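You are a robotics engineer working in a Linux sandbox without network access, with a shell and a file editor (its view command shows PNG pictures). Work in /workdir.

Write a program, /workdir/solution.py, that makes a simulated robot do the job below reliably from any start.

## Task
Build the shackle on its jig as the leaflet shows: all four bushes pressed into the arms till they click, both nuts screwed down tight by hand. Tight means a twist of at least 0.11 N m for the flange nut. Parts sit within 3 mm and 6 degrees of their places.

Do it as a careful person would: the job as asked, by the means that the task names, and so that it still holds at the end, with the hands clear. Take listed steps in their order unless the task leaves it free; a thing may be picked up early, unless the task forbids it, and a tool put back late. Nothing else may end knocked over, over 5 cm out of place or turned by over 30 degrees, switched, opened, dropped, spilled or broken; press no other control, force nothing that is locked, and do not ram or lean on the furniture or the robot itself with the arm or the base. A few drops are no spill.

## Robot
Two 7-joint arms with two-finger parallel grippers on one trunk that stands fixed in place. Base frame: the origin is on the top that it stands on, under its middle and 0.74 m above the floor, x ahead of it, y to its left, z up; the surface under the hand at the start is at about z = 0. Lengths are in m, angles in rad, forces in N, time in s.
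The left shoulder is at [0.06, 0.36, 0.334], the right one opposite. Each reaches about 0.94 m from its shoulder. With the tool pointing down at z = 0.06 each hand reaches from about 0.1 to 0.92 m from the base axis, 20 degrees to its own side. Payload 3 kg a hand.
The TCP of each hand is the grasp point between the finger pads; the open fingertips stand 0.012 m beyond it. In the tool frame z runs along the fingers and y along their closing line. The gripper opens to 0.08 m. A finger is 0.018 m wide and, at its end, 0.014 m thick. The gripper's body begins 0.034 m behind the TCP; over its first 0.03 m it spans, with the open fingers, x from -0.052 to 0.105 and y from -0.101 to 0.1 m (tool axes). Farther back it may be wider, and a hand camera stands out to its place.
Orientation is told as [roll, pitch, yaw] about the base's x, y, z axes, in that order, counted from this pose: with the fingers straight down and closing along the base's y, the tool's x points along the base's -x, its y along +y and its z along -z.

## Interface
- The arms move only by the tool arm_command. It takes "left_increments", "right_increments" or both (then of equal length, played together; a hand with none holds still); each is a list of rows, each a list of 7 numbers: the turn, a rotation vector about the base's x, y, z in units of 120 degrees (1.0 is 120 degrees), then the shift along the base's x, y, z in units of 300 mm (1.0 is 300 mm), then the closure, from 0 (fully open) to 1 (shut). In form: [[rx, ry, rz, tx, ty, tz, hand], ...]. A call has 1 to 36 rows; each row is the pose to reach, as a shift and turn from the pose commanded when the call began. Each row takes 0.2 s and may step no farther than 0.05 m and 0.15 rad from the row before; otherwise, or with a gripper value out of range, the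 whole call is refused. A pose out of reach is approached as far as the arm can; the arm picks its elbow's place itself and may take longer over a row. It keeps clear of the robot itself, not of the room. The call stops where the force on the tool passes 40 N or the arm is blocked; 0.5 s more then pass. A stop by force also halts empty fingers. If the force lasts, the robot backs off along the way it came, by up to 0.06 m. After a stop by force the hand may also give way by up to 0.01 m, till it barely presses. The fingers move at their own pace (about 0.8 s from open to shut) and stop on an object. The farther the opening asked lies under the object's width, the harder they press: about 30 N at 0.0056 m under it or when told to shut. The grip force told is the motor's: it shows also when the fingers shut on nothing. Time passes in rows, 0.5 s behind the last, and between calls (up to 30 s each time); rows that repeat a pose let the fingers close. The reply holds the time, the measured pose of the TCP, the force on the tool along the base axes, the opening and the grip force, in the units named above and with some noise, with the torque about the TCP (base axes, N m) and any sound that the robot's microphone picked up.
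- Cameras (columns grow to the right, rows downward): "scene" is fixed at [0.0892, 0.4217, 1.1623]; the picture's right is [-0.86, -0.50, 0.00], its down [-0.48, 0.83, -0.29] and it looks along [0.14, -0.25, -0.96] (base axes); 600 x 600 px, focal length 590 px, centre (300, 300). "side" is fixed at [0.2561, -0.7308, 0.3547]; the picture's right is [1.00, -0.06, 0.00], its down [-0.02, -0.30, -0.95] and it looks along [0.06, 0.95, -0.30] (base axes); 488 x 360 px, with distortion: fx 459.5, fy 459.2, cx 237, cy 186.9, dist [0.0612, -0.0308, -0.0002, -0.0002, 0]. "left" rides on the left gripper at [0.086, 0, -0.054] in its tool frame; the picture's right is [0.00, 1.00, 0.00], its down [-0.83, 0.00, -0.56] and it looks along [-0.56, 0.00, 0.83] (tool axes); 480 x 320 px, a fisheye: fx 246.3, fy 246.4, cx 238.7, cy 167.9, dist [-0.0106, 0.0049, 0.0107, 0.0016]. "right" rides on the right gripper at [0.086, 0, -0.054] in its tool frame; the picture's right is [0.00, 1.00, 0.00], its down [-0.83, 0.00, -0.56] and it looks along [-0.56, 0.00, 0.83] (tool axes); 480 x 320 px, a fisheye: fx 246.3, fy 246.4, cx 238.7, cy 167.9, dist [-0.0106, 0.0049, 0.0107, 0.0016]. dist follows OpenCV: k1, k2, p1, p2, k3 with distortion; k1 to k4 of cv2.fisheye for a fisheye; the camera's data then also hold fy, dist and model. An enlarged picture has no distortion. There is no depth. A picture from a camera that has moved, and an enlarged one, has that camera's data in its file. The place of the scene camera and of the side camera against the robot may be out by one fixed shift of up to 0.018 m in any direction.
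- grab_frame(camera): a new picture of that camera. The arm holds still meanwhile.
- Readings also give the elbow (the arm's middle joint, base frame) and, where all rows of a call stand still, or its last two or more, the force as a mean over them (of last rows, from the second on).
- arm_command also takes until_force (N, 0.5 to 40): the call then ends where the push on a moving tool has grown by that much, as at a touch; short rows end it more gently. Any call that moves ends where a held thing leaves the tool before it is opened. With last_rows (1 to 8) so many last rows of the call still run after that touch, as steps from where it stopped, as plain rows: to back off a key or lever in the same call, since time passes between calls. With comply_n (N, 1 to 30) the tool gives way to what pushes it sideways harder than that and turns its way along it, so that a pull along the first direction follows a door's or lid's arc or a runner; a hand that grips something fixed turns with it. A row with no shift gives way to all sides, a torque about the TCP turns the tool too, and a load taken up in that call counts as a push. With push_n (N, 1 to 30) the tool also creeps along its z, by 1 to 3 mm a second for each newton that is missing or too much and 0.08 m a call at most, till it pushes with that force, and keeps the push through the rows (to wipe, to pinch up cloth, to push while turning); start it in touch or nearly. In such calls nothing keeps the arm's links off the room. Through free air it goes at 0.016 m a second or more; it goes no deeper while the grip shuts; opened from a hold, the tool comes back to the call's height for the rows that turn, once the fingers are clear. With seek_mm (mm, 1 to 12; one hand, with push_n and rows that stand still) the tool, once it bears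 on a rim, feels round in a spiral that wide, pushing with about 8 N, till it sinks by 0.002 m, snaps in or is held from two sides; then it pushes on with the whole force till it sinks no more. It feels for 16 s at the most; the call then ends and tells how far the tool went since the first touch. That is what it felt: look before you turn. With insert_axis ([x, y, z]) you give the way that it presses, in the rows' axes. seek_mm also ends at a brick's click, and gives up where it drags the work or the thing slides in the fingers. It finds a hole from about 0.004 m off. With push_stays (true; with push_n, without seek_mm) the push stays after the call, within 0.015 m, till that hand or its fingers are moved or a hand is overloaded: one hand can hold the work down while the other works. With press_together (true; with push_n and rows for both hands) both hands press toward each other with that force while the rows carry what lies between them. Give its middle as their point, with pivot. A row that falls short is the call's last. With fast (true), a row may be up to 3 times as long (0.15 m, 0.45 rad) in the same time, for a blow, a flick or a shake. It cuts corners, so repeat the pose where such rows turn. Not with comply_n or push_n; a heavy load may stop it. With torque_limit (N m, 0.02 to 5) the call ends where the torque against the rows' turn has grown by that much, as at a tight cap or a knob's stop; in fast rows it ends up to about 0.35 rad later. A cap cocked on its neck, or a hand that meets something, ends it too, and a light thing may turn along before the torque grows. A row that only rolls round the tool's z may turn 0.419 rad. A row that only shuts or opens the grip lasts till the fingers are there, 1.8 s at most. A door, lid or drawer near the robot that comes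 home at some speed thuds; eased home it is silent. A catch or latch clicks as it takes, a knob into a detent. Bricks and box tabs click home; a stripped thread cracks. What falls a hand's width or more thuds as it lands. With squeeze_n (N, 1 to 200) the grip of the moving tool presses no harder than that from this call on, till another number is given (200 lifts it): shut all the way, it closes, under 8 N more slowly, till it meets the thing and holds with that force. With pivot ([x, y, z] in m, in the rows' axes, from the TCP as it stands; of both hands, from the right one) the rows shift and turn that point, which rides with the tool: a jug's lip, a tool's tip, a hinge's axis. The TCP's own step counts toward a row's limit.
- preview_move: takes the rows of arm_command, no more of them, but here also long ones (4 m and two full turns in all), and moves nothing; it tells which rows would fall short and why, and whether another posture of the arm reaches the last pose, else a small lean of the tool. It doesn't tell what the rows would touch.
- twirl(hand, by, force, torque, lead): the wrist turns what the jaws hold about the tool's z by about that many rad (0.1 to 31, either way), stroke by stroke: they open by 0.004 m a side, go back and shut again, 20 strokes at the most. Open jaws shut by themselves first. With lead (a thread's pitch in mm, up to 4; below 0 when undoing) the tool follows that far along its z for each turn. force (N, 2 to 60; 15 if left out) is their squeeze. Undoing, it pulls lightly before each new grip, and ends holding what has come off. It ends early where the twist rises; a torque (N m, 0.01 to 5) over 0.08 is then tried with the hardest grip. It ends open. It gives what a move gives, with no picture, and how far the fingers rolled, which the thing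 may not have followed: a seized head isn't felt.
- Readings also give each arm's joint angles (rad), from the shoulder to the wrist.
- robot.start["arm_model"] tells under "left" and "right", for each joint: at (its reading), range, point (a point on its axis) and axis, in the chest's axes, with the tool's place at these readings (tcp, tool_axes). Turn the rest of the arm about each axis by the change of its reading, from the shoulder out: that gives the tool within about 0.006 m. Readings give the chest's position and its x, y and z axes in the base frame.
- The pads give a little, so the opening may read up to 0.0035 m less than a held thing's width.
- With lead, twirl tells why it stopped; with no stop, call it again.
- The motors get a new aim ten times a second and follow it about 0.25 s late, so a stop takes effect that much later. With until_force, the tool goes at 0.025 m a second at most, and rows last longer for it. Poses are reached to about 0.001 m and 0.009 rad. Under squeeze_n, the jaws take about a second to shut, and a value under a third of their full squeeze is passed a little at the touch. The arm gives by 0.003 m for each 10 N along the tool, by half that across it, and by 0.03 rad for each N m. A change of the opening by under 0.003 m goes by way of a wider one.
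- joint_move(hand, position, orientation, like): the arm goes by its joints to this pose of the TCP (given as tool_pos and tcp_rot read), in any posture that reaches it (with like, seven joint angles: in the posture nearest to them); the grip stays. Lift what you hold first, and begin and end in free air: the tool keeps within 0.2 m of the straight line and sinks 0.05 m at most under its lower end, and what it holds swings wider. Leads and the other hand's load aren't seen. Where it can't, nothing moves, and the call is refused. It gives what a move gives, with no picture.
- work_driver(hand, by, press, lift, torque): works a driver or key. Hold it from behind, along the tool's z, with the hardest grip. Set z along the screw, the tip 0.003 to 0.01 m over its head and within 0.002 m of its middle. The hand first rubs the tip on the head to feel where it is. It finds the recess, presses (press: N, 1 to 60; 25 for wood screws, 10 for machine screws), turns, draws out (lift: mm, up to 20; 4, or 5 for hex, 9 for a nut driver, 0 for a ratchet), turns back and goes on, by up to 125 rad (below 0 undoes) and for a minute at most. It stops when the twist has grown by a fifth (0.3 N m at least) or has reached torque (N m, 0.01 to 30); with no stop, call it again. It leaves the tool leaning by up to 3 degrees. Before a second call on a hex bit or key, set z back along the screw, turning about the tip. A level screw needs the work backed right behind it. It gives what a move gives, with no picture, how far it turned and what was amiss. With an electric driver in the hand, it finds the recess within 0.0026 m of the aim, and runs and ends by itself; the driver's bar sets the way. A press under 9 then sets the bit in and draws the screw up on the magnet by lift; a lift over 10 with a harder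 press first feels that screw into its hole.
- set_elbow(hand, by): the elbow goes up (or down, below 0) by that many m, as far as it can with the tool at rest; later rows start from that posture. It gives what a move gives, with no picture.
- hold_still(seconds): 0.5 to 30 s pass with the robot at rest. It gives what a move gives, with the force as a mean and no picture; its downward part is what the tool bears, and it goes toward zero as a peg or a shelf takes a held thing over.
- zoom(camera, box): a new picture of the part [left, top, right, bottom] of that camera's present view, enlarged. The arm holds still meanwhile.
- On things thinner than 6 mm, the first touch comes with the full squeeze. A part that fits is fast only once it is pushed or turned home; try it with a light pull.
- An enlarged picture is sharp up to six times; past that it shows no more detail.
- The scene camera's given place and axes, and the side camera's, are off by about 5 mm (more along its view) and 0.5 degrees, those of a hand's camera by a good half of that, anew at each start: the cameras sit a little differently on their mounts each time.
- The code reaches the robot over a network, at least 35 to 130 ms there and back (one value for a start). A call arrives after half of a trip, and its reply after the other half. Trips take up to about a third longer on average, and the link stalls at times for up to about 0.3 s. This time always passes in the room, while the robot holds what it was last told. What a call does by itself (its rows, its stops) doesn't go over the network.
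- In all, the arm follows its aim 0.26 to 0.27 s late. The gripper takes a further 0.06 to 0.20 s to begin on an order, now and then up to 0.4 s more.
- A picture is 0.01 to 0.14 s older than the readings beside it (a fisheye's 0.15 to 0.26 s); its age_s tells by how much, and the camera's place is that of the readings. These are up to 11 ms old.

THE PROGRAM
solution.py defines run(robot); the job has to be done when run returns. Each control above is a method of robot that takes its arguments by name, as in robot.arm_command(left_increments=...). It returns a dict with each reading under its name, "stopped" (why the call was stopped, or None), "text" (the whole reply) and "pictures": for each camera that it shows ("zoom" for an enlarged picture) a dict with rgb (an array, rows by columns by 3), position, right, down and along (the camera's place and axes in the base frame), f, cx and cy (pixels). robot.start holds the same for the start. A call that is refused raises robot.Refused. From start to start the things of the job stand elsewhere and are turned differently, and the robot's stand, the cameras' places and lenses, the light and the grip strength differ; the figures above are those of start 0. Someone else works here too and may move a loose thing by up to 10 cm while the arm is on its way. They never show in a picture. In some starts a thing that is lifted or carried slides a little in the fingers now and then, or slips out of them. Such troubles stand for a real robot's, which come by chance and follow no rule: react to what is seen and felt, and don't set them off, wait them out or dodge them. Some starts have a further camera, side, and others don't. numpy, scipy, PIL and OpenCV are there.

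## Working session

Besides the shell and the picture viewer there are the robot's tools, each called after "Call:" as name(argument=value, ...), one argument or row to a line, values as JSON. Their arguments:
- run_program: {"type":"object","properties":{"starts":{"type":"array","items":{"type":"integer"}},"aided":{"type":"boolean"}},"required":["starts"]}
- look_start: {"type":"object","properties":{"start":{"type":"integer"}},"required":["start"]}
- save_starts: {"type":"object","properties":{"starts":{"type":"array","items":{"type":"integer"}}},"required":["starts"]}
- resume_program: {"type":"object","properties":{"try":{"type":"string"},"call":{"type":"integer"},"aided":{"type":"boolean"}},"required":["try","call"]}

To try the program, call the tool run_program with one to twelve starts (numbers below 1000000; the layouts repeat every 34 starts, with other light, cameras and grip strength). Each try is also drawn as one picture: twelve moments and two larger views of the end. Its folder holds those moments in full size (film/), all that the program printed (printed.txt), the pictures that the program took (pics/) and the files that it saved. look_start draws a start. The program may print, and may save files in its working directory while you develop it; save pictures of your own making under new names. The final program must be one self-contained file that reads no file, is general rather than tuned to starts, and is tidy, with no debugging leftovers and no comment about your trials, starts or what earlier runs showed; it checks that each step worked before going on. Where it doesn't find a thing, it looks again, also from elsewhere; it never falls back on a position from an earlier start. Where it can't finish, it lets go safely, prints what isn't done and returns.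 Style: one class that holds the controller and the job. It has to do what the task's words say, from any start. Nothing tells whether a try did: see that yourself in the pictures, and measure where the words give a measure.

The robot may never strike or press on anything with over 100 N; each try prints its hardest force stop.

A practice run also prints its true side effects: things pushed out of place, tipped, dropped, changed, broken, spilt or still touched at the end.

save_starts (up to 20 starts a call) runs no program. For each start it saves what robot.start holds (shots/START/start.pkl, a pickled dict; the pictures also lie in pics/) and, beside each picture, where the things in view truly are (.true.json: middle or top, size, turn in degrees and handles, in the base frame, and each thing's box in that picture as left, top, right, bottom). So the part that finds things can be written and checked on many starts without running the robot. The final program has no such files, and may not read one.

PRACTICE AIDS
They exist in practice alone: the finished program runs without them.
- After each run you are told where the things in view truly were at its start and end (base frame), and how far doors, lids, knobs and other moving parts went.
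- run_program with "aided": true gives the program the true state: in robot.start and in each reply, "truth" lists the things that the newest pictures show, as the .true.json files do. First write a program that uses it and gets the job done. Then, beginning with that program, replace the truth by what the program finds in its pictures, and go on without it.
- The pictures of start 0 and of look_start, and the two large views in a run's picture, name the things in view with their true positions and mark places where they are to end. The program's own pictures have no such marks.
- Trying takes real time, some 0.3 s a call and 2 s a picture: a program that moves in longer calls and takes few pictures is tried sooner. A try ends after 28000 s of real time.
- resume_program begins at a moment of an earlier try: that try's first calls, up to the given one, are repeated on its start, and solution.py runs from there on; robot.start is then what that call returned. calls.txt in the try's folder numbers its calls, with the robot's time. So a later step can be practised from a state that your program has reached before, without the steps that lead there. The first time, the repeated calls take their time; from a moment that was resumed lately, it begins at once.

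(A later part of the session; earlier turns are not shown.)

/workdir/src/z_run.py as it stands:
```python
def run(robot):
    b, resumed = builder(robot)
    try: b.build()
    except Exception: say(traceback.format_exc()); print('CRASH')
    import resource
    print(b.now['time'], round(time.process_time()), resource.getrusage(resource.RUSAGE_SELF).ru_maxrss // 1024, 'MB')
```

```bash
cd /workdir; cat mk.sh; wc -l src/*.py; cat src/a_geo.py
```

```text
#!/bin/bash
cd /workdir; rm -f resume.pkl resume.txt
cat src/[a-e]_*.py src/z_dev.py src/z_run.py > solution.py
if [ -n "$1" ]; then cp runs/$1/state$2.pkl resume.pkl; echo $2 > resume.txt; fi
python -m pyflakes solution.py 2>/dev/null; python -m py_compile solution.py
  340 src/a_geo.py
  386 src/b_vision.py
  315 src/c_motion.py
  111 src/d_look.py
  466 src/e_job.py
   75 src/z_dev.py
    6 src/z_run.py
 1699 total
"""Builds the shackle on its jig, with the hand cameras and the sense of force.

Lengths are in mm, angles in rad. A pose is a 4 x 4 matrix, in the base frame unless told otherwise.
"""
from functools import cache
from heapq import merge
from itertools import cycle, islice, product, tee
from operator import attrgetter
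from types import SimpleNamespace as Record

import cv2
import numpy as np
from numpy import pi, radians
from numpy.linalg import inv, norm
from scipy.optimize import least_squares
from scipy.spatial import cKDTree
from scipy.spatial.transform import Rotation


# ---------------------------------------------------------------- poses

def frame(axes=np.eye(3), origin=(0, 0, 0)):
    pose = np.eye(4)
    pose[:3, :3], pose[:3, 3] = axes, origin
    return pose


def shift(x=0, y=0, z=0):
    return frame(origin=(x, y, z))


def turn(axis, angle):
    i, j = {'x': (1, 2), 'y': (2, 0), 'z': (0, 1)}[axis]
    pose = np.eye(4)
    pose[i, i] = pose[j, j] = np.cos(angle)
    pose[j, i], pose[i, j] = np.sin(angle), -np.sin(angle)
    return pose


def nudge(step):
    """The pose of a shift and a rotation vector."""
    return frame(Rotation.from_rotvec(step[3:]).as_matrix(), step[:3])


def difference(start, end):
    """The shift and the rotation vector from one pose to another, along the base's axes."""
    return end[:3, 3] - start[:3, 3], Rotation.from_matrix(end[:3, :3] @ start[:3, :3].T).as_rotvec()


def carry(pose, points):
    return np.asarray(points) @ pose[:3, :3].T + pose[:3, 3]


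def apart(first, second):
    """How far two poses differ, with a turn of 0.01 rad counted as 1 mm."""
    way, spin = difference(first, second)
    return norm(way) + 100 * norm(spin)


def spin_of(pose):
    """The turn about z that a pose's x has, seen from above."""
    return turn('z', np.arctan2(pose[1, 0], pose[0, 0]))


def lean(pose):
    """The angle between a pose's z and straight up."""
    return np.arccos(np.clip(pose[2, 2], -1, 1))


# ---------------------------------------------------------------- shapes

def tube(radius, low, high, x=0, y=0, bevels=(0, 0), hole=False):
    return Record(sides=0, x=x, y=y, a=radius, b=radius, low=low, high=high, bevels=bevels, hole=hole)


def bore(radius, low, high, x=0, y=0, bevel=0):
    return tube(radius, low, high, x, y, (-bevel, -bevel), True)


def hexagon(flats, low, high, x=0, hole=False):
    return Record(sides=6, x=x, y=0, a=flats / 2, b=flats / 2, low=low, high=high, bevels=(0, 0), hole=hole)


def block(half_x, half_y, low, high, x=0, y=0):
    return Record(sides=4, x=x, y=y, a=half_x, b=half_y, low=low, high=high, bevels=(0, 0), hole=False)


def distance(solids, points):
    """About how far each point lies outside the solids; below zero inside them."""
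    x, y, z = points[..., 0], points[..., 1], points[..., 2]
    result = np.full(x.shape, 1e3, x.dtype)
    for solid in solids:
        u, v, beyond = np.abs(x - solid.x), np.abs(y - solid.y), (solid.low - z, z - solid.high)
        if solid.sides == 4:
            across = np.maximum(u - solid.a, v - solid.b)
        elif solid.sides == 6:
            across = np.maximum(u, 0.5 * u + 0.866 * v) - solid.a
        else:
            across = np.sqrt(u * u + v * v) - solid.a
        for bevel, end in zip(solid.bevels, beyond):
            if bevel:
                across += bevel * np.clip(1 + end / abs(bevel), 0, 1)
        if solid.hole:
            result = np.maximum(result, -np.maximum(across, np.maximum(*beyond) - 1))
        else:
            result = np.minimum(result, np.maximum(across, np.maximum(*beyond)))
    return result


def line(start, end, step):
    """Points along a line, each with the line's direction."""
    start, way = np.array(start, float), np.subtract(end, start)
    count = max(1, round(norm(way) / step))
    return np.c_[start + np.outer((np.arange(count) + 0.5) / count, way), np.tile(way / norm(way), (count, 1))]


def corners(solid):
    if solid.sides == 4:
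        return np.array([(1, 1), (-1, 1), (-1, -1), (1, -1)]) * (solid.a, solid.b) + (solid.x, solid.y)
    angles = pi / 6 + pi / 3 * np.arange(solid.sides)
    return np.c_[np.cos(angles), np.sin(angles)] * solid.a / 0.866 + (solid.x, solid.y)


def rim(solid, z, step, inset=0):
    """Points round a solid at one height, each with the rim's direction."""
    if solid.sides:
        ends = corners(solid)
        return np.vstack([line((*ends[i - 1], z), (*ends[i], z), step) for i in range(solid.sides)])
    angles = np.linspace(0, 2 * pi, max(8, round(2 * pi * solid.a / step)), endpoint=False)
    cos, sin, radius = np.cos(angles), np.sin(angles), solid.a - inset
    return np.c_[solid.x + radius * cos, solid.y + radius * sin, z + 0 * cos, -sin, cos, 0 * cos]


def skin(solids, step):
    """Points all over the surface of the solids."""
    points = []
    for solid in (each for each in solids if not each.hole):
        for z in np.linspace(solid.low, solid.high, 2 + int((solid.high - solid.low) / step)):
            points += [rim(solid, z, step)[:, :3], [(*corner, z) for corner in corners(solid)] or np.zeros((0, 3))]
        xs, ys = (np.linspace(-half, half, 3 + 2 * int(half / step / 2))[1:-1] for half in (solid.a, solid.b))
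        faces = np.array(list(product(xs + solid.x, ys + solid.y, (solid.low, solid.high))))
        points.append(faces[distance([solid], faces) < 0.1])
    points = np.vstack(points)
    return points[distance(solids, points) > -0.5]


def shape(solids, step, marks=()):
    """A thing's model: its solids (holes last), the edges that pictures show, and points on its surface."""
    edges = [rim(mark, mark.high, step) for mark in marks]
    for solid in solids:
        for z, inward, bevel in zip((solid.low, solid.high), (1, -1), solid.bevels):
            edges += [rim(solid, z, step, bevel)] + [rim(solid, z + inward * abs(bevel), step)] * bool(bevel)
        edges += [line((*corner, solid.low), (*corner, solid.high), step) for corner in corners(solid)]
    edges = np.vstack(edges)
    return Record(solids=solids, marks=marks, step=step, edges=edges[distance(solids, edges[:, :3]) > -0.3],
                  skin=skin(solids, 3 * step))


HALF_SPAN = 55
ENDS = (-HALF_SPAN, HALF_SPAN)
PLATE = 12
SOCKET_TOP = 19.9
BOLT_LENGTH = 91.6
BOLT_TOP = PLATE + BOLT_LENGTH
BOARD = [block(115, 115, 0, PLATE)] + [block(20, 7, PLATE, 20, 71, y) for y in (-27, 27)]
PEG_ROW = (-70, 8.5, 73.5)
PAD_EDGES = (((8.75, 9.4, -5), (8.75, 9.4, 8)), ((8.75, 0.5, 9.7), (8.75, 8.5, 9.7)), ((-8, 8.35, -5.3), (8, 8.35, -5.3)),
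             ((-8.75, 0.5, -5.45), (-8.75, 7.5, -5.45)), ((-8.75, 0, -5), (-8.75, 0, 0)))
SHAPES = {
    'bolt': shape([hexagon(19, 0, 8), tube(9.5, 8, 10.4), tube(13.45, 10.4, 12), tube(5.9, 12, 88),
                   tube(5, 88, BOLT_LENGTH)], 1.2),
    'bush': shape([tube(9.85, 0, 12, bevels=(1.1, 0)), tube(14.95, 12, 20, bevels=(0, 0.8)),
                   bore(6.45, 0, 20, bevel=1)], 1.2),
    'nut': shape([tube(12.95, 0, 2.8, bevels=(0, 1)), hexagon(19, 2.8, 13), bore(6.35, 0, 13)], 1.2),
    'arm': shape([block(45, 11.05, 0.8, 13.2)] + [tube(17.8, 0, 14, x, bevels=(1.35, 1.35)) for x in ENDS]
                 + [bore(10.15, 0, 14, x, bevel=1) for x in ENDS], 1.8),
    'spacer': shape([block(45, 4.05, 2, 20)] + [tube(12.9, 0, 22, x, bevels=(0.65, 0.65)) for x in ENDS]
                    + [bore(6.45, 0, 22, x, bevel=1.15) for x in ENDS], 1.8),
    'jig': shape([block(99.2, 49, 0, PLATE)] + [tube(17.95, PLATE, SOCKET_TOP, x) for x in ENDS]
                 + [hexagon(20.1, PLATE + 1, SOCKET_TOP, x, hole=True) for x in ENDS], 2.2,
                 [tube(2.5, PLATE, 14.6, x, y) for x, y in product((-90, 90), (-40, 40))]
                 + [block(34.9, 5.45, PLATE, 12.1, 0, 41)]),
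    'spacer board': shape(BOARD + [tube(5.8, PLATE, 20, -72, -y) for y in PEG_ROW], 2.5),
    'bolt board': shape(BOARD + [tube(5.8, PLATE, 20, -72, y) for y in PEG_ROW]
                        + [tube(16.5, PLATE, 20, 0, y) for y in (-44, 44)]
                        + [bore(11.5, PLATE + 1, 20, 0, y) for y in (-44, 44)], 2.5),
    'leaflet': shape([block(210, 150, -3, 0, y=150)], 5),
    'pad': Record(solids=[], edges=np.vstack([line(*ends, 0.4) for ends in PAD_EDGES])),
}
SHAPES['leaflet'].skin = skin([block(222, 155, -70, 8, y=150)], 15)
ROBOT = ([tube(73, 0, 340, 60, y) for y in (-360, 360)] + [block(75, 100, 0, 25, 0, y) for y in (-360, 360)]
         + [tube(52, 0, 40), tube(46, 40, 60), tube(32, 60, 86), block(58, 26, 86, 109, 18), tube(28, 109, 300, -10)])
KEEP_OUT = [tube(radius, low, high, 60, y) for y in (-360, 360) for radius, low, high in ((100, 45, 105), (88, 105, 340))]
BACK, FLANK = 710, 1020
ROBOT_SKIN = skin(ROBOT + KEEP_OUT, 12)
SHOULDERS = {hand: skin([block(125, 70, 235, 420, 60, y), tube(85, 420, 720, 60, y)], 25)
             for hand, y in (('left', 360), ('right', -360))}

DOWN = turn('y', pi)
CAMERA_TILT = -0.597
MOUNT = shift(86, 0, -54) @ turn('y', CAMERA_TILT) @ turn('z', pi / 2)
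PAD_HALF, PAD_END = 9, 12.5
HAND_BODY = [block(21, 103, -50, -34), block(26, 103, -75, -50), block(32, 103, -114, -75),
             block(11, 16, -82, -46, -41), block(18, 14, -83, -49, 89.5), block(16, 14, -100, -77, 44),
             block(8, 14, -90, -70, 68), tube(46, -165, -112), block(25, 50, -162, -112, 0, 49),
             tube(60, -267, -165)]
HAND_SKIN = skin(HAND_BODY, 18)


def fingers(width):
    """The solids of the fingers at an opening, in the tool's frame."""
    layers = ((PAD_HALF, 7.5, -7, PAD_END), (10.5, 11, -22, -7), (10.5, 14, -34, -22))
    return [block(half, thick, low, high, 0, side * (width / 2 + thick))
            for side in (-1, 1) for half, thick, low, high in layers]


def headroom(points):
    """How far the points keep from the table, from the frame at the back of the bench and from its sides."""
    return min(points[:, 2].min(), BACK - points[:, 0].max(), FLANK - np.abs(points[:, 1]).max())


def hand_room(pose, opening, things, points):
    """How much more room than it needs a hand has among the things and points."""
    hull = carry(pose, HAND_SKIN)
    if headroom(hull) < 4:
        return headroom(hull) - 4
    local = carry(inv(pose), points[points[:, 2] > min(hull[:, 2].min(), pose[2, 3] - 30) - 25])
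    local = local[(np.abs(local - (25, 0, -125)) < (115, 130, 170)).all(1)].astype('f4')
    tips = carry(pose, list(product((-PAD_HALF, PAD_HALF), np.outer((-1, 1), opening / 2 + np.array((0, 7, 15))).ravel(),
                                    (PAD_END,))))
    near = [thing for thing in things if norm(thing.pose[:2, 3] - pose[:2, 3]) < 200 and pose[2, 3] < 150]
    return min(headroom(hull) - 4, distance(HAND_BODY, local).min(initial=30) - 4,
               2 * distance(fingers(opening), local).min(initial=30) - 2, 8 * gaps(tips, near).min() - 6)


def tool(point, yaw=0, pitch=0):
    """A tool pose; a pitch over zero puts the camera on the upper side."""
    return shift(*point) @ turn('z', yaw) @ turn('y', pitch) @ DOWN


def viewpoint(point, yaw, pitch, reach):
    """The tool pose whose camera has a point in the middle of its picture, that far away."""
    pose = tool((0, 0, 0), yaw, pitch)
    return shift(*(np.array(point) - carry(pose @ MOUNT, (0, 0, reach)))) @ pose


def gaps(points, things):
    """How far each point lies from the table and from the things."""
    return np.min([points[:, 2]] + [distance(SHAPES[thing.kind].solids, carry(inv(thing.pose), points))
                                    for thing in things], 0)


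def middle(kind):
    return np.array((0, 0, SHAPES[kind].skin[:, 2].max() / 2))


def grounded(kind, pose):
    """The pose of a part that is turned so and lies on a level top, with its middle over the origin."""
    pose = frame(pose[:3, :3]) @ shift(*-middle(kind))
    return shift(z=-carry(pose, SHAPES[kind].skin)[:, 2].min()) @ pose


def entry(kind, seat):
    """How high over its seat a part first meets the socket or the bolts."""
    return (SOCKET_TOP if kind == 'bolt' else BOLT_TOP) - carry(seat, SHAPES[kind].skin)[:, 2].min()


# ---------------------------------------------------------------- grips

def spins(count):
    return [turn('z', 2 * pi * i / count) for i in range(count)]


def symmetries(kind):
    """The moves that leave a part as it is."""
    if kind in ('arm', 'spacer'):
        flip = shift(*middle(kind)) @ turn('x', pi) @ shift(*-middle(kind))
        return [spin @ side for spin in spins(2) for side in (np.eye(4), flip)]
    return spins(12 if kind == 'bush' else 6)


def holds(kind, width, point, axes=np.eye(4), round_faces=False, cost=0, depths=(7, 9, 10.5), asides=(0, -5, 5)):
    """Tool poses in a part's frame, pitched all round, whose pads meet the part at a point.

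    The point lies at one of the depths beyond the pads' middle and at one of the asides from it.
    """
    found = []
    for pitch, depth, aside in product(range(-180, 180, 10), depths, asides):
        pose = shift(*point) @ axes @ turn('y', radians(pitch)) @ DOWN @ shift(aside, 0, -depth)
        local = carry(inv(pose), SHAPES[kind].skin)
        if distance(fingers(width + 1), local).min() > 0.3 and distance(HAND_BODY, local).min() > 3:
            found.append(Record(pose=pose, width=width, round_faces=round_faces,
                                cost=cost + 0.12 * abs(aside) + 0.04 * (depth - depths[0]) ** 2))
    return found


def bar_holds(kind, width, depths):
    """Holds on a link: on its bar, near the middle or farther out, and on the two faces of an eye."""
    level = middle(kind)[2]
    return [hold for side in (-1, 1) for hold in
            holds(kind, width, (9 * side, 0, level), depths=depths, asides=(0,))
            + holds(kind, width, (20 * side, 0, level), cost=0.3, depths=depths, asides=(0,))
            + holds(kind, width, (28 * side, 0, level), cost=0.4, depths=depths, asides=(0,))
            + holds(kind, 2 * level, (59 * side, 0, level), turn('x', pi / 2), cost=0.4, depths=(3,), asides=(0,))
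            if (hold.pose[2, 2] if hold.width == width else -hold.pose[1, 2]) < -0.5]


def hides_head(grasp):
    """Whether the flange of a bolt that is held so hides its head from the hand's camera."""
    return grasp[2, 0] > 0.25


def bolt_holds():
    """Holds on a bolt's shank, at several heights."""
    found = [hold for height, cost in ((62, 0), (48, 0.2), (72, 0.4), (32, 0.8))
             for hold in holds('bolt', 12, (0, 0, height), round_faces=True, cost=cost, depths=(3, 7, 10), asides=(0,))]
    for hold in found:
        hold.cost += 1.2 * hides_head(hold.pose)
    return found


HOLDS = {
    'bolt': bolt_holds(),
    'bush': (holds('bush', 30, (0, 0, 16), round_faces=True)
             + holds('bush', 20, (0, 0, 5.5), round_faces=True, cost=0.1)),
    'nut': (holds('nut', 19, (0, 0, 10), turn('z', pi / 2))
            + holds('nut', 26, (0, 0, 1.3), round_faces=True, cost=0.8, depths=(5, 8, 10))),
    'arm': bar_holds('arm', 22.1, (7, 10)),
    'spacer': bar_holds('spacer', 8.1, (5, 8)),
}


def grips(kind, pose):
    """All holds on a part at a pose, from each of its sides; those of one family serve alike afterwards."""
    x, y = pose[2, :2] if abs(pose[2, 2]) < 0.99 else (1, 0)
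    flats = symmetries(kind)
    rounds = [turn('z', np.arctan2(y, x)) @ spin for spin in spins(36)]
    return [Record(grasp=side @ hold.pose, width=hold.width, cost=hold.cost + 0.6 * (hold.round_faces and i % 3 > 0),
                   family=(number, i % 6 * (hold.round_faces and kind == 'nut')))
            for number, hold in enumerate(HOLDS[kind]) for i, side in enumerate(rounds if hold.round_faces else flats)]
```

```bash
cd /workdir; cat src/e_job.py
```

```text
    # ------------------------------------------------------------ planning

    def seating(self, hand, part, grip, seat):
        """The best stance in which a part that is held so is let go on its seat."""
        if seat is None or part.kind == 'nut' and (grip.grasp[2, 2] > -0.99 or grip.width > 20):
            return None
        offers = [Record(seat=seat @ side, height=height, pose=shift(z=height) @ seat @ side @ grip.grasp,
                         opening=grip.width + SLACK, cost=height / 100)
                  for side, height in product(symmetries(part.kind), (9, 26) if part.kind == 'bush' else (0,))]
        return self.best_stance([hand], offers, self.obstacles(part), 50)

    def free_spots(self, hand, part):
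        """Some places for a part, each with its cost: roomy, off the jig and in easy reach of both hands."""
        points = self.obstacles(part)[1]
        spots = np.array(list(product(range(200, 510, 30), range(-480, 490, 30))))
        room, elbow_room = (cKDTree(points[points[:, 2] > height, :2]).query(spots)[0] for height in (-9, 70))
        room -= np.abs(SHAPES[part.kind].skin - middle(part.kind)).max()
        own, other = (norm(spots - (60, 360 * SIDES[each]), axis=1) for each in (hand, OTHER[hand]))
        costs = (np.maximum(0, 50 - room) / 30 + 100 * (room < 10) + np.maximum(0, 130 - elbow_room) / 50
                 + np.maximum(0, 330 - np.minimum(own, other)) / 50 + np.maximum(0, own - 600) / 50
                 + np.maximum(0, other - 600) / 200 + np.maximum(0, 170 - norm(spots - self.jig[:2, 3], axis=1)) / 20)
        found = []
        while len(found) < 6 and costs.min() < 100:
            found.append((costs.min(), shift(*spots[costs.argmin()])))
            costs[norm(spots - spots[costs.argmin()], axis=1) < 70] = 100
        return found

    def placing(self, hand, part, grip, rest, ways):
        """The best stance in which a part that is held so is let go on a free spot, in one of the ways, to rest so."""
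        offers = [Record(seat=spot @ spin @ way, rest=spot @ spin @ rest, pose=spot @ spin @ way @ grip.grasp,
                         opening=grip.width + SLACK, cost=cost + 1.5 * i)
                  for (cost, spot), spin, (i, way) in product(self.free_spots(hand, part), spins(8), enumerate(ways))]
        return self.best_stance([hand], offers, self.obstacles(part), 50)

    def staging(self, hand, part, grip, seat=None):
        """The best stance in which a part that is held so is stood upright; a small one may tip there by itself."""
        ways = [side for side in symmetries(part.kind) if (side @ grip.grasp)[2, 2] < -0.5][:1]
        if not ways:
            return None
        if part.kind in ('bush', 'nut'):
            axis = np.cross(grip.grasp[:3, 2], (0, 0, -1)) / max(0.7, norm(grip.grasp[:2, 2]))
            ways.append(grounded(part.kind, nudge(np.r_[0, 0, 0, 0.3 * axis])))
        return self.placing(hand, part, grip, ways[0], ways)

    def shifting(self, hand, part, grip, seat=None):
        """The best stance in which a part that is held so is laid down elsewhere just as it lay."""
        rest = grounded(part.kind, part.pose)
        return self.placing(hand, part, grip, rest, [rest])

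    def meeting(self, giver, part, grip, seat=None):
        """Where, and with which grip, the other hand takes over a part that is held so and is to be seated."""
        if seat is None:
            return None
        grasp, obstacles = grip.grasp, self.obstacles(part)
        giving = carry(grasp, np.vstack([HAND_SKIN, skin(fingers(grip.width), 5), skin(fingers(grip.width + SLACK), 5)]))
        choices = [each for each in grips(part.kind, np.eye(4))
                   if each.cost < (0.45 if part.kind == 'bolt' else 0.05) and HOLDS[part.kind][each.family[0]].pose[2, 2] < -0.999]
        for each in choices:
            local = carry(inv(each.grasp), giving)
            each.room = min(distance(HAND_BODY + fingers(each.width + slack), local + (0, 0, back)).min()
                            for slack, back in ((0, 0), (SLACK, 0), (SLACK, 15)))
        for taking in sorted((each for each in choices if each.room > 1.5), key=lambda each: -each.room)[:3]:
            across = grasp[:3, 2] - taking.grasp[:3, 2]
            aside = np.cross(across, grasp[:3, 1] + 0.1 * grasp[:3, 0])
            axes = np.c_[np.cross(across, aside), across, aside]
            facing = frame(axes / norm(axes, axis=0), grasp[:3, 3])
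            poses = [shift(*point) @ turn('z', pi * (giver == 'left')) @ turn('y', angle) @ inv(facing)
                     for point in ((450, 0, 200), (420, 0, 280), (480, 0, 360)) for angle in radians(range(0, 360, 30))]
            both = []
            for hand, held in ((giver, grip), (OTHER[giver], taking)):
                offers = [Record(index=i, pose=pose @ held.grasp, opening=OPEN, cost=pose[2, 3] / 300)
                          for i, pose in enumerate(poses)]
                both.append({stance.index: stance for stance in self.stances(hand, offers, obstacles, 80)})
            pairs = [(both[0][i], both[1][i]) for i in both[0] if i in both[1]]
            if pairs:
                return Record(stances=min(pairs, key=lambda pair: sum(map(COST, pair))), grip=taking, cost=0)
        return None

    def plan_pick(self, part, seat, known):
        """The best stance for picking a part up so that it can be seated, else staged, handed over or shifted."""
        obstacles, ways = self.obstacles(part), grips(part.kind, part.pose)
        poses = part.pose @ np.array([grip.grasp for grip in ways])

        def picks(hand):
            here = self.pose(hand)
            moves = (norm(poses[:, :3, 3] - 70 * poses[:, :3, 2] - here[:3, 3], axis=1)
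                     + 70 * norm(poses[:, :3, :3] - here[:3, :3], axis=(1, 2)))
            offers = [Record(grip=grip, pose=pose, opening=grip.width + SLACK, cost=grip.cost + min(1, move / 200))
                      for grip, pose, move in zip(ways, poses, moves) if pose[2, 2] < -0.45]
            return self.stances(hand, offers, obstacles)

        sequels = (self.seating, self.staging, self.meeting, self.shifting)
        for sequel, stream in zip(sequels, tee(merge(*map(picks, SIDES), key=COST), len(sequels))):
            tries, best, least = set(), None, np.inf
            for pick in stream:
                key = sequel.__name__, pick.hand, pick.grip.family
                tries.add(key)
                if pick.cost > least - 1.3 or len(tries) > 30:
                    break
                if key not in known:
                    known[key] = sequel(pick.hand, part, pick.grip, seat)
                if known[key] and pick.cost + known[key].cost < least:
                    best, least = pick, pick.cost + known[key].cost
            if best:
                return best
        return None

    # ------------------------------------------------------------ handling

    def feel(self, hand, goal, force, pace=1.2):
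        """Goes slowly to a pose or to a touch; tells whether it got there untouched."""
        return self.glide(hand, [goal], pace=pace, until_force=force)

    def take(self, hand, part, grip, goal):
        """Goes gently to a pose and shuts the fingers, which centre the part; tells whether they have it."""
        for left in (2, 1, 0):
            free = self.feel(hand, goal, 6, 5)
            along, _, deep = miss = (inv(goal) @ self.pose(hand))[:3, 3]
            if free and (norm(miss) < 1.3 or not left):
                break
            if norm(miss) > 6 or not left:
                return False
            self.glide(hand, [goal @ shift(z=-8)], pace=8)
            self.reckon_anew(hand)
        self.set_opening(hand, 0)
        if not -4 < self.width(hand) - grip.width < 1.5:
            self.set_opening(hand, max(grip.width, self.width(hand)) + SLACK)
            return False
        part.grasp, part.width, self.held[hand] = grip.grasp @ shift(along, 0, deep), grip.width, part
        return True

    def let_go(self, hand, back=50):
        self.held[hand] = None
        self.set_opening(hand, self.width(hand) + SLACK + 1)
        self.glide(hand, [self.aim[hand] @ shift(z=-back)], pace=12)

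    def grab(self, part, seat):
        """Grips a part after looks from nearer and nearer; gives the hand that has it, None if none can get at it."""
        pictures, known = [], {}
        for _ in range(12):
            pick = self.plan_pick(part, seat, known)
            if not pick:
                break
            hand, goal = pick.hand, pick.pose @ shift(z=-40 if pictures else -100)
            self.opening[hand] = pick.opening
            if len(pictures) < 2 or apart(self.pose(hand), goal) > 12:
                if self.arrive(hand, goal, pick) and len(pictures) < 5 and not self.inspect(hand, part, pictures):
                    self.unsure = True
                    raise RuntimeError(f'the {part.kind} is not where it was')
            elif not self.allows(hand, [goal, pick.pose]):
                self.barred.append(pick)
            else:
                self.glide(hand, [goal], pace=15, rest=1)
                if self.take(hand, part, pick.grip, pick.pose):
                    return hand
                self.unsure, self.barred = True, self.barred + [pick]
                self.glide(hand, [goal], pace=12)
                raise RuntimeError(f'the fingers did not get the {part.kind}')
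        return None

    def hand_over(self, giver, meeting):
        """Passes the held part to the other hand, which takes it by its upper end."""
        taker, part = OTHER[giver], self.held[giver]
        giving, grip = meeting.stances[0], meeting.grip
        self.opening[taker] = grip.width + SLACK
        for stance in meeting.stances:
            self.travel(stance.hand, stance.pose @ shift(z=-80), stance)
        self.settle(giver, giving.pose)
        self.check_grip(giver)
        goal = self.pose(giver) @ inv(part.grasp) @ grip.grasp
        self.settle(taker, goal @ shift(z=-25))
        if not self.take(taker, part, grip, goal):
            self.barred.append(giving)
            self.glide(taker, [goal @ shift(z=-80)])
            raise RuntimeError(f'the {part.kind} did not pass from hand to hand')
        self.let_go(giver, 100)
        self.glide(taker, [self.aim[taker] @ shift(z=-60)])

    def put_down(self, hand):
        """Sets the held part down: upright on a free spot if this hand can, else as it lay, there or where it was."""
        part = self.held[hand]
        stance = (self.staging(hand, part, part) or self.shifting(hand, part, part)
                  or Record(hand=hand, seat=part.pose, rest=part.pose, pose=part.pose @ part.grasp))
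        self.travel(hand, shift(z=14) @ stance.pose, stance)
        self.check_grip(hand)
        if self.feel(hand, shift(z=8) @ stance.seat @ part.grasp, 4, 4):
            self.feel(hand, shift(z=-6) @ stance.seat @ part.grasp, 3)
        part.pose = stance.rest
        self.let_go(hand)

    def hover(self, stance):
        """Takes the held part over its seat and looks how it is held; gives the stance that suits that."""
        hand, part = stance.hand, self.held[stance.hand]
        for _ in range(2):
            self.travel(hand, shift(z=entry(part.kind, stance.seat) + 28 - stance.height) @ stance.pose, stance)
            self.check_grip(hand, True)
            if apart(stance.pose, shift(z=stance.height) @ stance.seat @ part.grasp) < 8:
                return stance
            stance = self.seating(hand, part, part, stance.seat)
            if not stance:
                raise RuntimeError(f'the {part.kind} has shifted in the fingers')
        self.travel(hand, shift(z=entry(part.kind, stance.seat) + 28 - stance.height) @ stance.pose, stance)
        return stance

    def put_on(self, stance):
        """Lowers the held part into its socket or over the bolts, with pecks round about where it catches."""
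        hand, seat, part = stance.hand, stance.seat, self.held[stance.hand]
        top, obstacles = entry(part.kind, seat), self.obstacles()

        def over(height, x=0, y=0, angle=0):
            goal = shift(x, y, height) @ seat @ turn('z', angle) @ part.grasp
            askew = (goal - self.pose(hand))[:3, :3] @ inv(part.grasp)[:3, 3]
            return shift(*askew * (part.kind == 'bolt' and norm(askew) < 1.5)) @ goal

        pecks = [twist for twist in TWISTS if part.kind == 'bolt'
                 and hand_room(over(0, *twist), part.width + SLACK, *obstacles) > -2] + PECKS
        self.glide(hand, [over(top + 12)], pace=15)
        self.glide(hand, [over(top + 3)], pace=5)
        entered = top - 2.5
        if part.kind == 'nut':
            self.glide(hand, [over(top + 3, 4)], pace=3)
            self.feel(hand, over(top - 4, 4), 4, 1)
            entered = self.height(hand, seat) - 1.4
            say('rim', entered + 1.4 - top)
            self.glide(hand, [over(top + 2, 4)], pace=3)
        for x, y, angle in pecks:
            self.glide(hand, [over(top + 2, x, y, angle)], pace=3)
            free = self.feel(hand, over(top - 7, x, y, angle), 7, 1)
            say('peck', np.array((x, y, angle)), round(self.height(hand, seat) - top, 1), (self.pose(hand) @ inv(part.grasp) - seat)[:2, 3], self.force(hand))
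            if self.height(hand, seat) > entered:
                continue
            free = (free and self.feel(hand, over(min(top - 7, stance.height + 4), angle=angle), 7, 5)
                    and self.feel(hand, over(stance.height if part.kind == 'bush' else -12, angle=angle), 4))
            say('down', (self.pose(hand) @ inv(part.grasp) - seat)[:3, 3], self.force(hand), free)
            low, high = {'bolt': (-2.5, 2.5), 'nut': (5, top)}.get(part.kind, (-6, 6))
            if part.kind == 'bush' or not free and low < self.height(hand, seat) < high:
                return
        self.barred.append(stance)
        self.glide(hand, [over(top + 28)], pace=12)
        raise RuntimeError(f'the {part.kind} does not go on')

    def height(self, hand, seat):
        """How far the held part is over its seat."""
        return (self.pose(hand) @ inv(self.held[hand].grasp))[2, 3] - seat[2, 3]

    def retake(self, stance, part):
        """Grips a part anew that has slipped out over its seat, if it has fallen into place."""
        hand, grip = stance.hand, Record(grasp=inv(stance.seat) @ stance.pose, width=part.width)
        self.set_opening(hand, stance.opening)
        self.unsure = not self.take(hand, part, grip, shift(z=10 * (part.kind == 'nut')) @ stance.pose)
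        self.glide(hand, [shift(z=entry(part.kind, stance.seat) + 28) @ stance.pose], pace=8)

    # ------------------------------------------------------------ the job

    def holder(self):
        return next((hand for hand in SIDES if self.held[hand]), None)

    def bring(self, parts, seat=None):
        """Gets the first of the parts that can be had into the hand that can best go on with it; gives that hand."""
        hand = self.holder()
        if hand and not among(self.held[hand], parts):
            self.put_down(hand)
        if not self.holder():
            hand = next(filter(None, (self.grab(part, seat) for part in parts)), None)
            if not hand:
                return None
            self.glide(hand, [shift(z=14) @ self.aim[hand]], pace=7)
        part = self.held[hand]
        if not (self.seating(hand, part, part, seat) or self.staging(hand, part, part)):
            meeting = self.meeting(hand, part, part, seat)
            if meeting:
                self.hand_over(hand, meeting)
        return self.holder()

    def in_the_way(self, part):
        """Whether a part lies where the shackle and the fingers need room."""
        x, y, z = carry(inv(self.jig) @ part.pose, SHAPES[part.kind].skin).T
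        return ((np.hypot(np.maximum(0, np.abs(x) - HALF_SPAN), y) < 34) & (z > 17)).any()

    def make_room(self, part):
        """Moves a neighbour of a part that no hand can get at."""
        def way(thing):
            return norm(thing.pose[:3, 3] - part.pose[:3, 3])

        self.barred = []
        hand = self.bring(sorted((thing for thing in self.things if self.loose(thing) and 0 < way(thing) < 150), key=way))
        if not hand:
            self.unsure = True
            raise RuntimeError(f'no hand can get at the {part.kind}')
        self.put_down(hand)

    def fetch(self, kind, seat):
        """Clears the jig and gets a part of a kind into a hand that can seat it; gives that hand's stance."""
        for _ in range(8):
            loose = [thing for thing in self.things if self.loose(thing)]
            parts = sorted((part for part in loose if part.kind == kind), key=lambda part: (
                not among(part, self.held.values()), not self.in_the_way(part), round(3 * lean(part.pose))))
            if not parts:
                self.unsure = True
                raise RuntimeError(f'no loose {kind} is to be seen')
            parts = parts[:1] if self.in_the_way(parts[0]) else parts
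            strays = [part for part in loose if self.in_the_way(part) and part is not parts[0]]
            hand = self.bring(strays) if strays else self.bring(parts, seat)
            if not hand:
                self.make_room((strays or parts)[0])
                continue
            stance = not strays and self.seating(hand, self.held[hand], self.held[hand], seat)
            if stance:
                return stance
            self.put_down(hand)
        raise RuntimeError(f'the {kind} cannot be brought to the jig')

    def add(self, kind, seat):
        """Puts a part in its place; a nut is screwed down too."""
        stance = self.fetch(kind, seat)
        hand, part = stance.hand, self.held[stance.hand]
        checkpoint(self)
        try:
            stance = self.hover(stance)
            self.put_on(stance)
        except RuntimeError:
            if self.held[hand] or norm((self.pose(hand) @ inv(part.grasp) - seat)[:2, 3]) > 5:
                raise
            if kind != 'bush':
                self.retake(stance, part)
                raise
            self.unsure = False
        self.heard = ''
        if kind == 'nut':
            checkpoint(self)
            self.tighten(hand, seat)
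        aside = (self.pose(hand) @ inv(part.grasp) - stance.seat)[:2, 3]
        part.pose = shift(*aside * (kind == 'arm')) @ stance.seat
        self.let_go(hand)
        if kind == 'bolt' and not self.stands(hand, part):
            self.unsure = True
            raise RuntimeError('the bolt has not stayed in its socket')
        self.built.append(part)

    def stands(self, hand, bolt):
        """Whether a look from where the hand is, or one from higher up, shows a bolt upright in its socket."""
        for up in (0, 60):
            self.glide(hand, [shift(z=up) @ self.aim[hand]])
            seen = Record(kind='bolt', pose=bolt.pose)
            if self.inspect(hand, seen, []) and norm((seen.pose - bolt.pose)[:3, 3]) < 4:
                return True
        return False

    def centre_arm(self):
        """Shifts the newest arm so that its eyes are round about the bolts."""
        arm = [part for part in self.built if part.kind == 'arm'][-1]
        seat = self.jig @ shift(z=min(arm.pose[2, 3], (arm.pose @ shift(z=14))[2, 3]))
        hand = self.grab(arm, seat)
        if hand:
            seat = min((seat @ side for side in symmetries('arm')), key=lambda pose: apart(pose, arm.pose))
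            for way in (1.5, -1.5, 0):
                self.feel(hand, shift(z=0.5) @ seat @ shift(way) @ arm.grasp, 8)
            self.let_go(hand)
            arm.pose = seat

    def press(self, seat):
        """Presses the newest bush home with two fingertips astride its bolt."""
        top = seat @ shift(z=20)
        offers = [Record(pose=top @ spin @ turn('y', pitch) @ DOWN @ shift(PAD_HALF * np.sign(pitch), 0, -PAD_END - 1.5),
                         opening=15, cost=0) for spin, pitch in product(spins(12), radians((0, 48)))]
        stance = self.best_stance(SIDES, offers, self.obstacles(self.built[-1]), 50)
        if not stance:
            self.barred = []
            raise RuntimeError('no hand can get at the bush to press it')
        hand, self.opening[stance.hand] = stance.hand, 15
        self.travel(hand, shift(z=90) @ stance.pose, stance)
        self.feel(hand, shift(z=16) @ stance.pose, 5, 5)
        self.feel(hand, shift(z=-6) @ stance.pose, 8)
        height = (self.pose(hand) - stance.pose)[2, 3]
        say('press touch', (self.pose(hand) - stance.pose)[:3, 3], self.force(hand))
        for force in (25, 36) if -4.5 < height < 6 else ():
            if 'snap' not in self.heard:
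                self.feel(hand, shift(z=-16) @ stance.pose, force)
                say('pressed', (self.pose(hand) - stance.pose)[:3, 3], self.force(hand), 'snap' in self.heard)
        self.glide(hand, [shift(z=90) @ stance.pose])
        if 'snap' in self.heard:
            return
        if height <= -4.5:
            self.built.pop()
            self.unsure = True
            raise RuntimeError('the bush is not on its bolt')
        self.centre_arm()
        raise RuntimeError('the bush has not clicked home')

    def twirl(self, hand, angle):
        """Screws the held nut on or back; gives why that stopped, if it did."""
        self.call('twirl', hand=hand, by=angle, force=15, torque=TIGHT, lead=PITCH * np.sign(angle).item())
        self.reckon_anew(hand)
        return self.now['stopped'] or ''

    def tighten(self, hand, seat):
        """Screws the held nut down till it bears on its bush and is tight; one that binds higher up is turned back."""
        for _ in range(10):
            reason = self.twirl(hand, 25)
            say('twirl', (self.pose(hand) @ inv(self.held[hand].grasp) - seat)[:3, 3], reason)
            if 'nothing' in reason:
                break
            if 'torque asked for' in reason:
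                if self.height(hand, seat) < 3:
                    return
                self.twirl(hand, -6)
        self.let_go(hand)
        self.unsure = True
        raise RuntimeError('the nut has not come tight')

    def build_in(self, number):
        """Does one of the leaflet's steps, or what is left of it."""
        kind, x, z = STEPS[number]
        seat = self.jig @ shift(x, 0, z)
        if len(self.built) == number:
            self.add(kind, seat)
        if kind == 'bush':
            self.press(seat)

    def survey(self):
        for hand in SIDES:
            self.glide(hand, [shift(z=max(0, 380 - self.pose(hand)[2, 3])) @ self.pose(hand)])
        pictures = self.photograph_table()
        self.find_fixtures(pictures)
        self.calibrate(pictures, self.photograph_jig())
        self.find_loose_parts(pictures)

    def insist(self, step, *arguments):
        """Repeats a step till it works, with a new look at the table where things may have moved."""
        self.barred = []
        for left in reversed(range(8)):
            try:
                if self.unsure and not self.holder():
                    self.find_loose_parts(self.photograph_table())
                return step(*arguments)
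            except RuntimeError as trouble:
                if not left:
                    raise
                print(f'Trying again: {trouble}.')
                say(f'#{COUNT[0]} TROUBLE', trouble)

    def withdraw(self):
        """Sets down what is still held and takes both hands away."""
        for hand in sorted(SIDES, key=lambda hand: not self.held[hand]):
            for step in [self.put_down] * bool(self.held[hand]) + [self.park]:
                try:
                    step(hand)
                except RuntimeError as trouble:
                    print(f'While withdrawing: {trouble}.')

    def build(self):
        try:
            if not self.things:
                self.insist(self.survey)
            for number in range(len(self.built), len(STEPS)):
                checkpoint(self)
                self.insist(self.build_in, number)
            print('The shackle is built.')
        except RuntimeError as trouble:
            print(f'Given up, as {trouble}. Not built in:', ', '.join(step[0] for step in STEPS[len(self.built):]))
        self.withdraw()


def run(robot):
    ShackleBuilder(robot).build()
```

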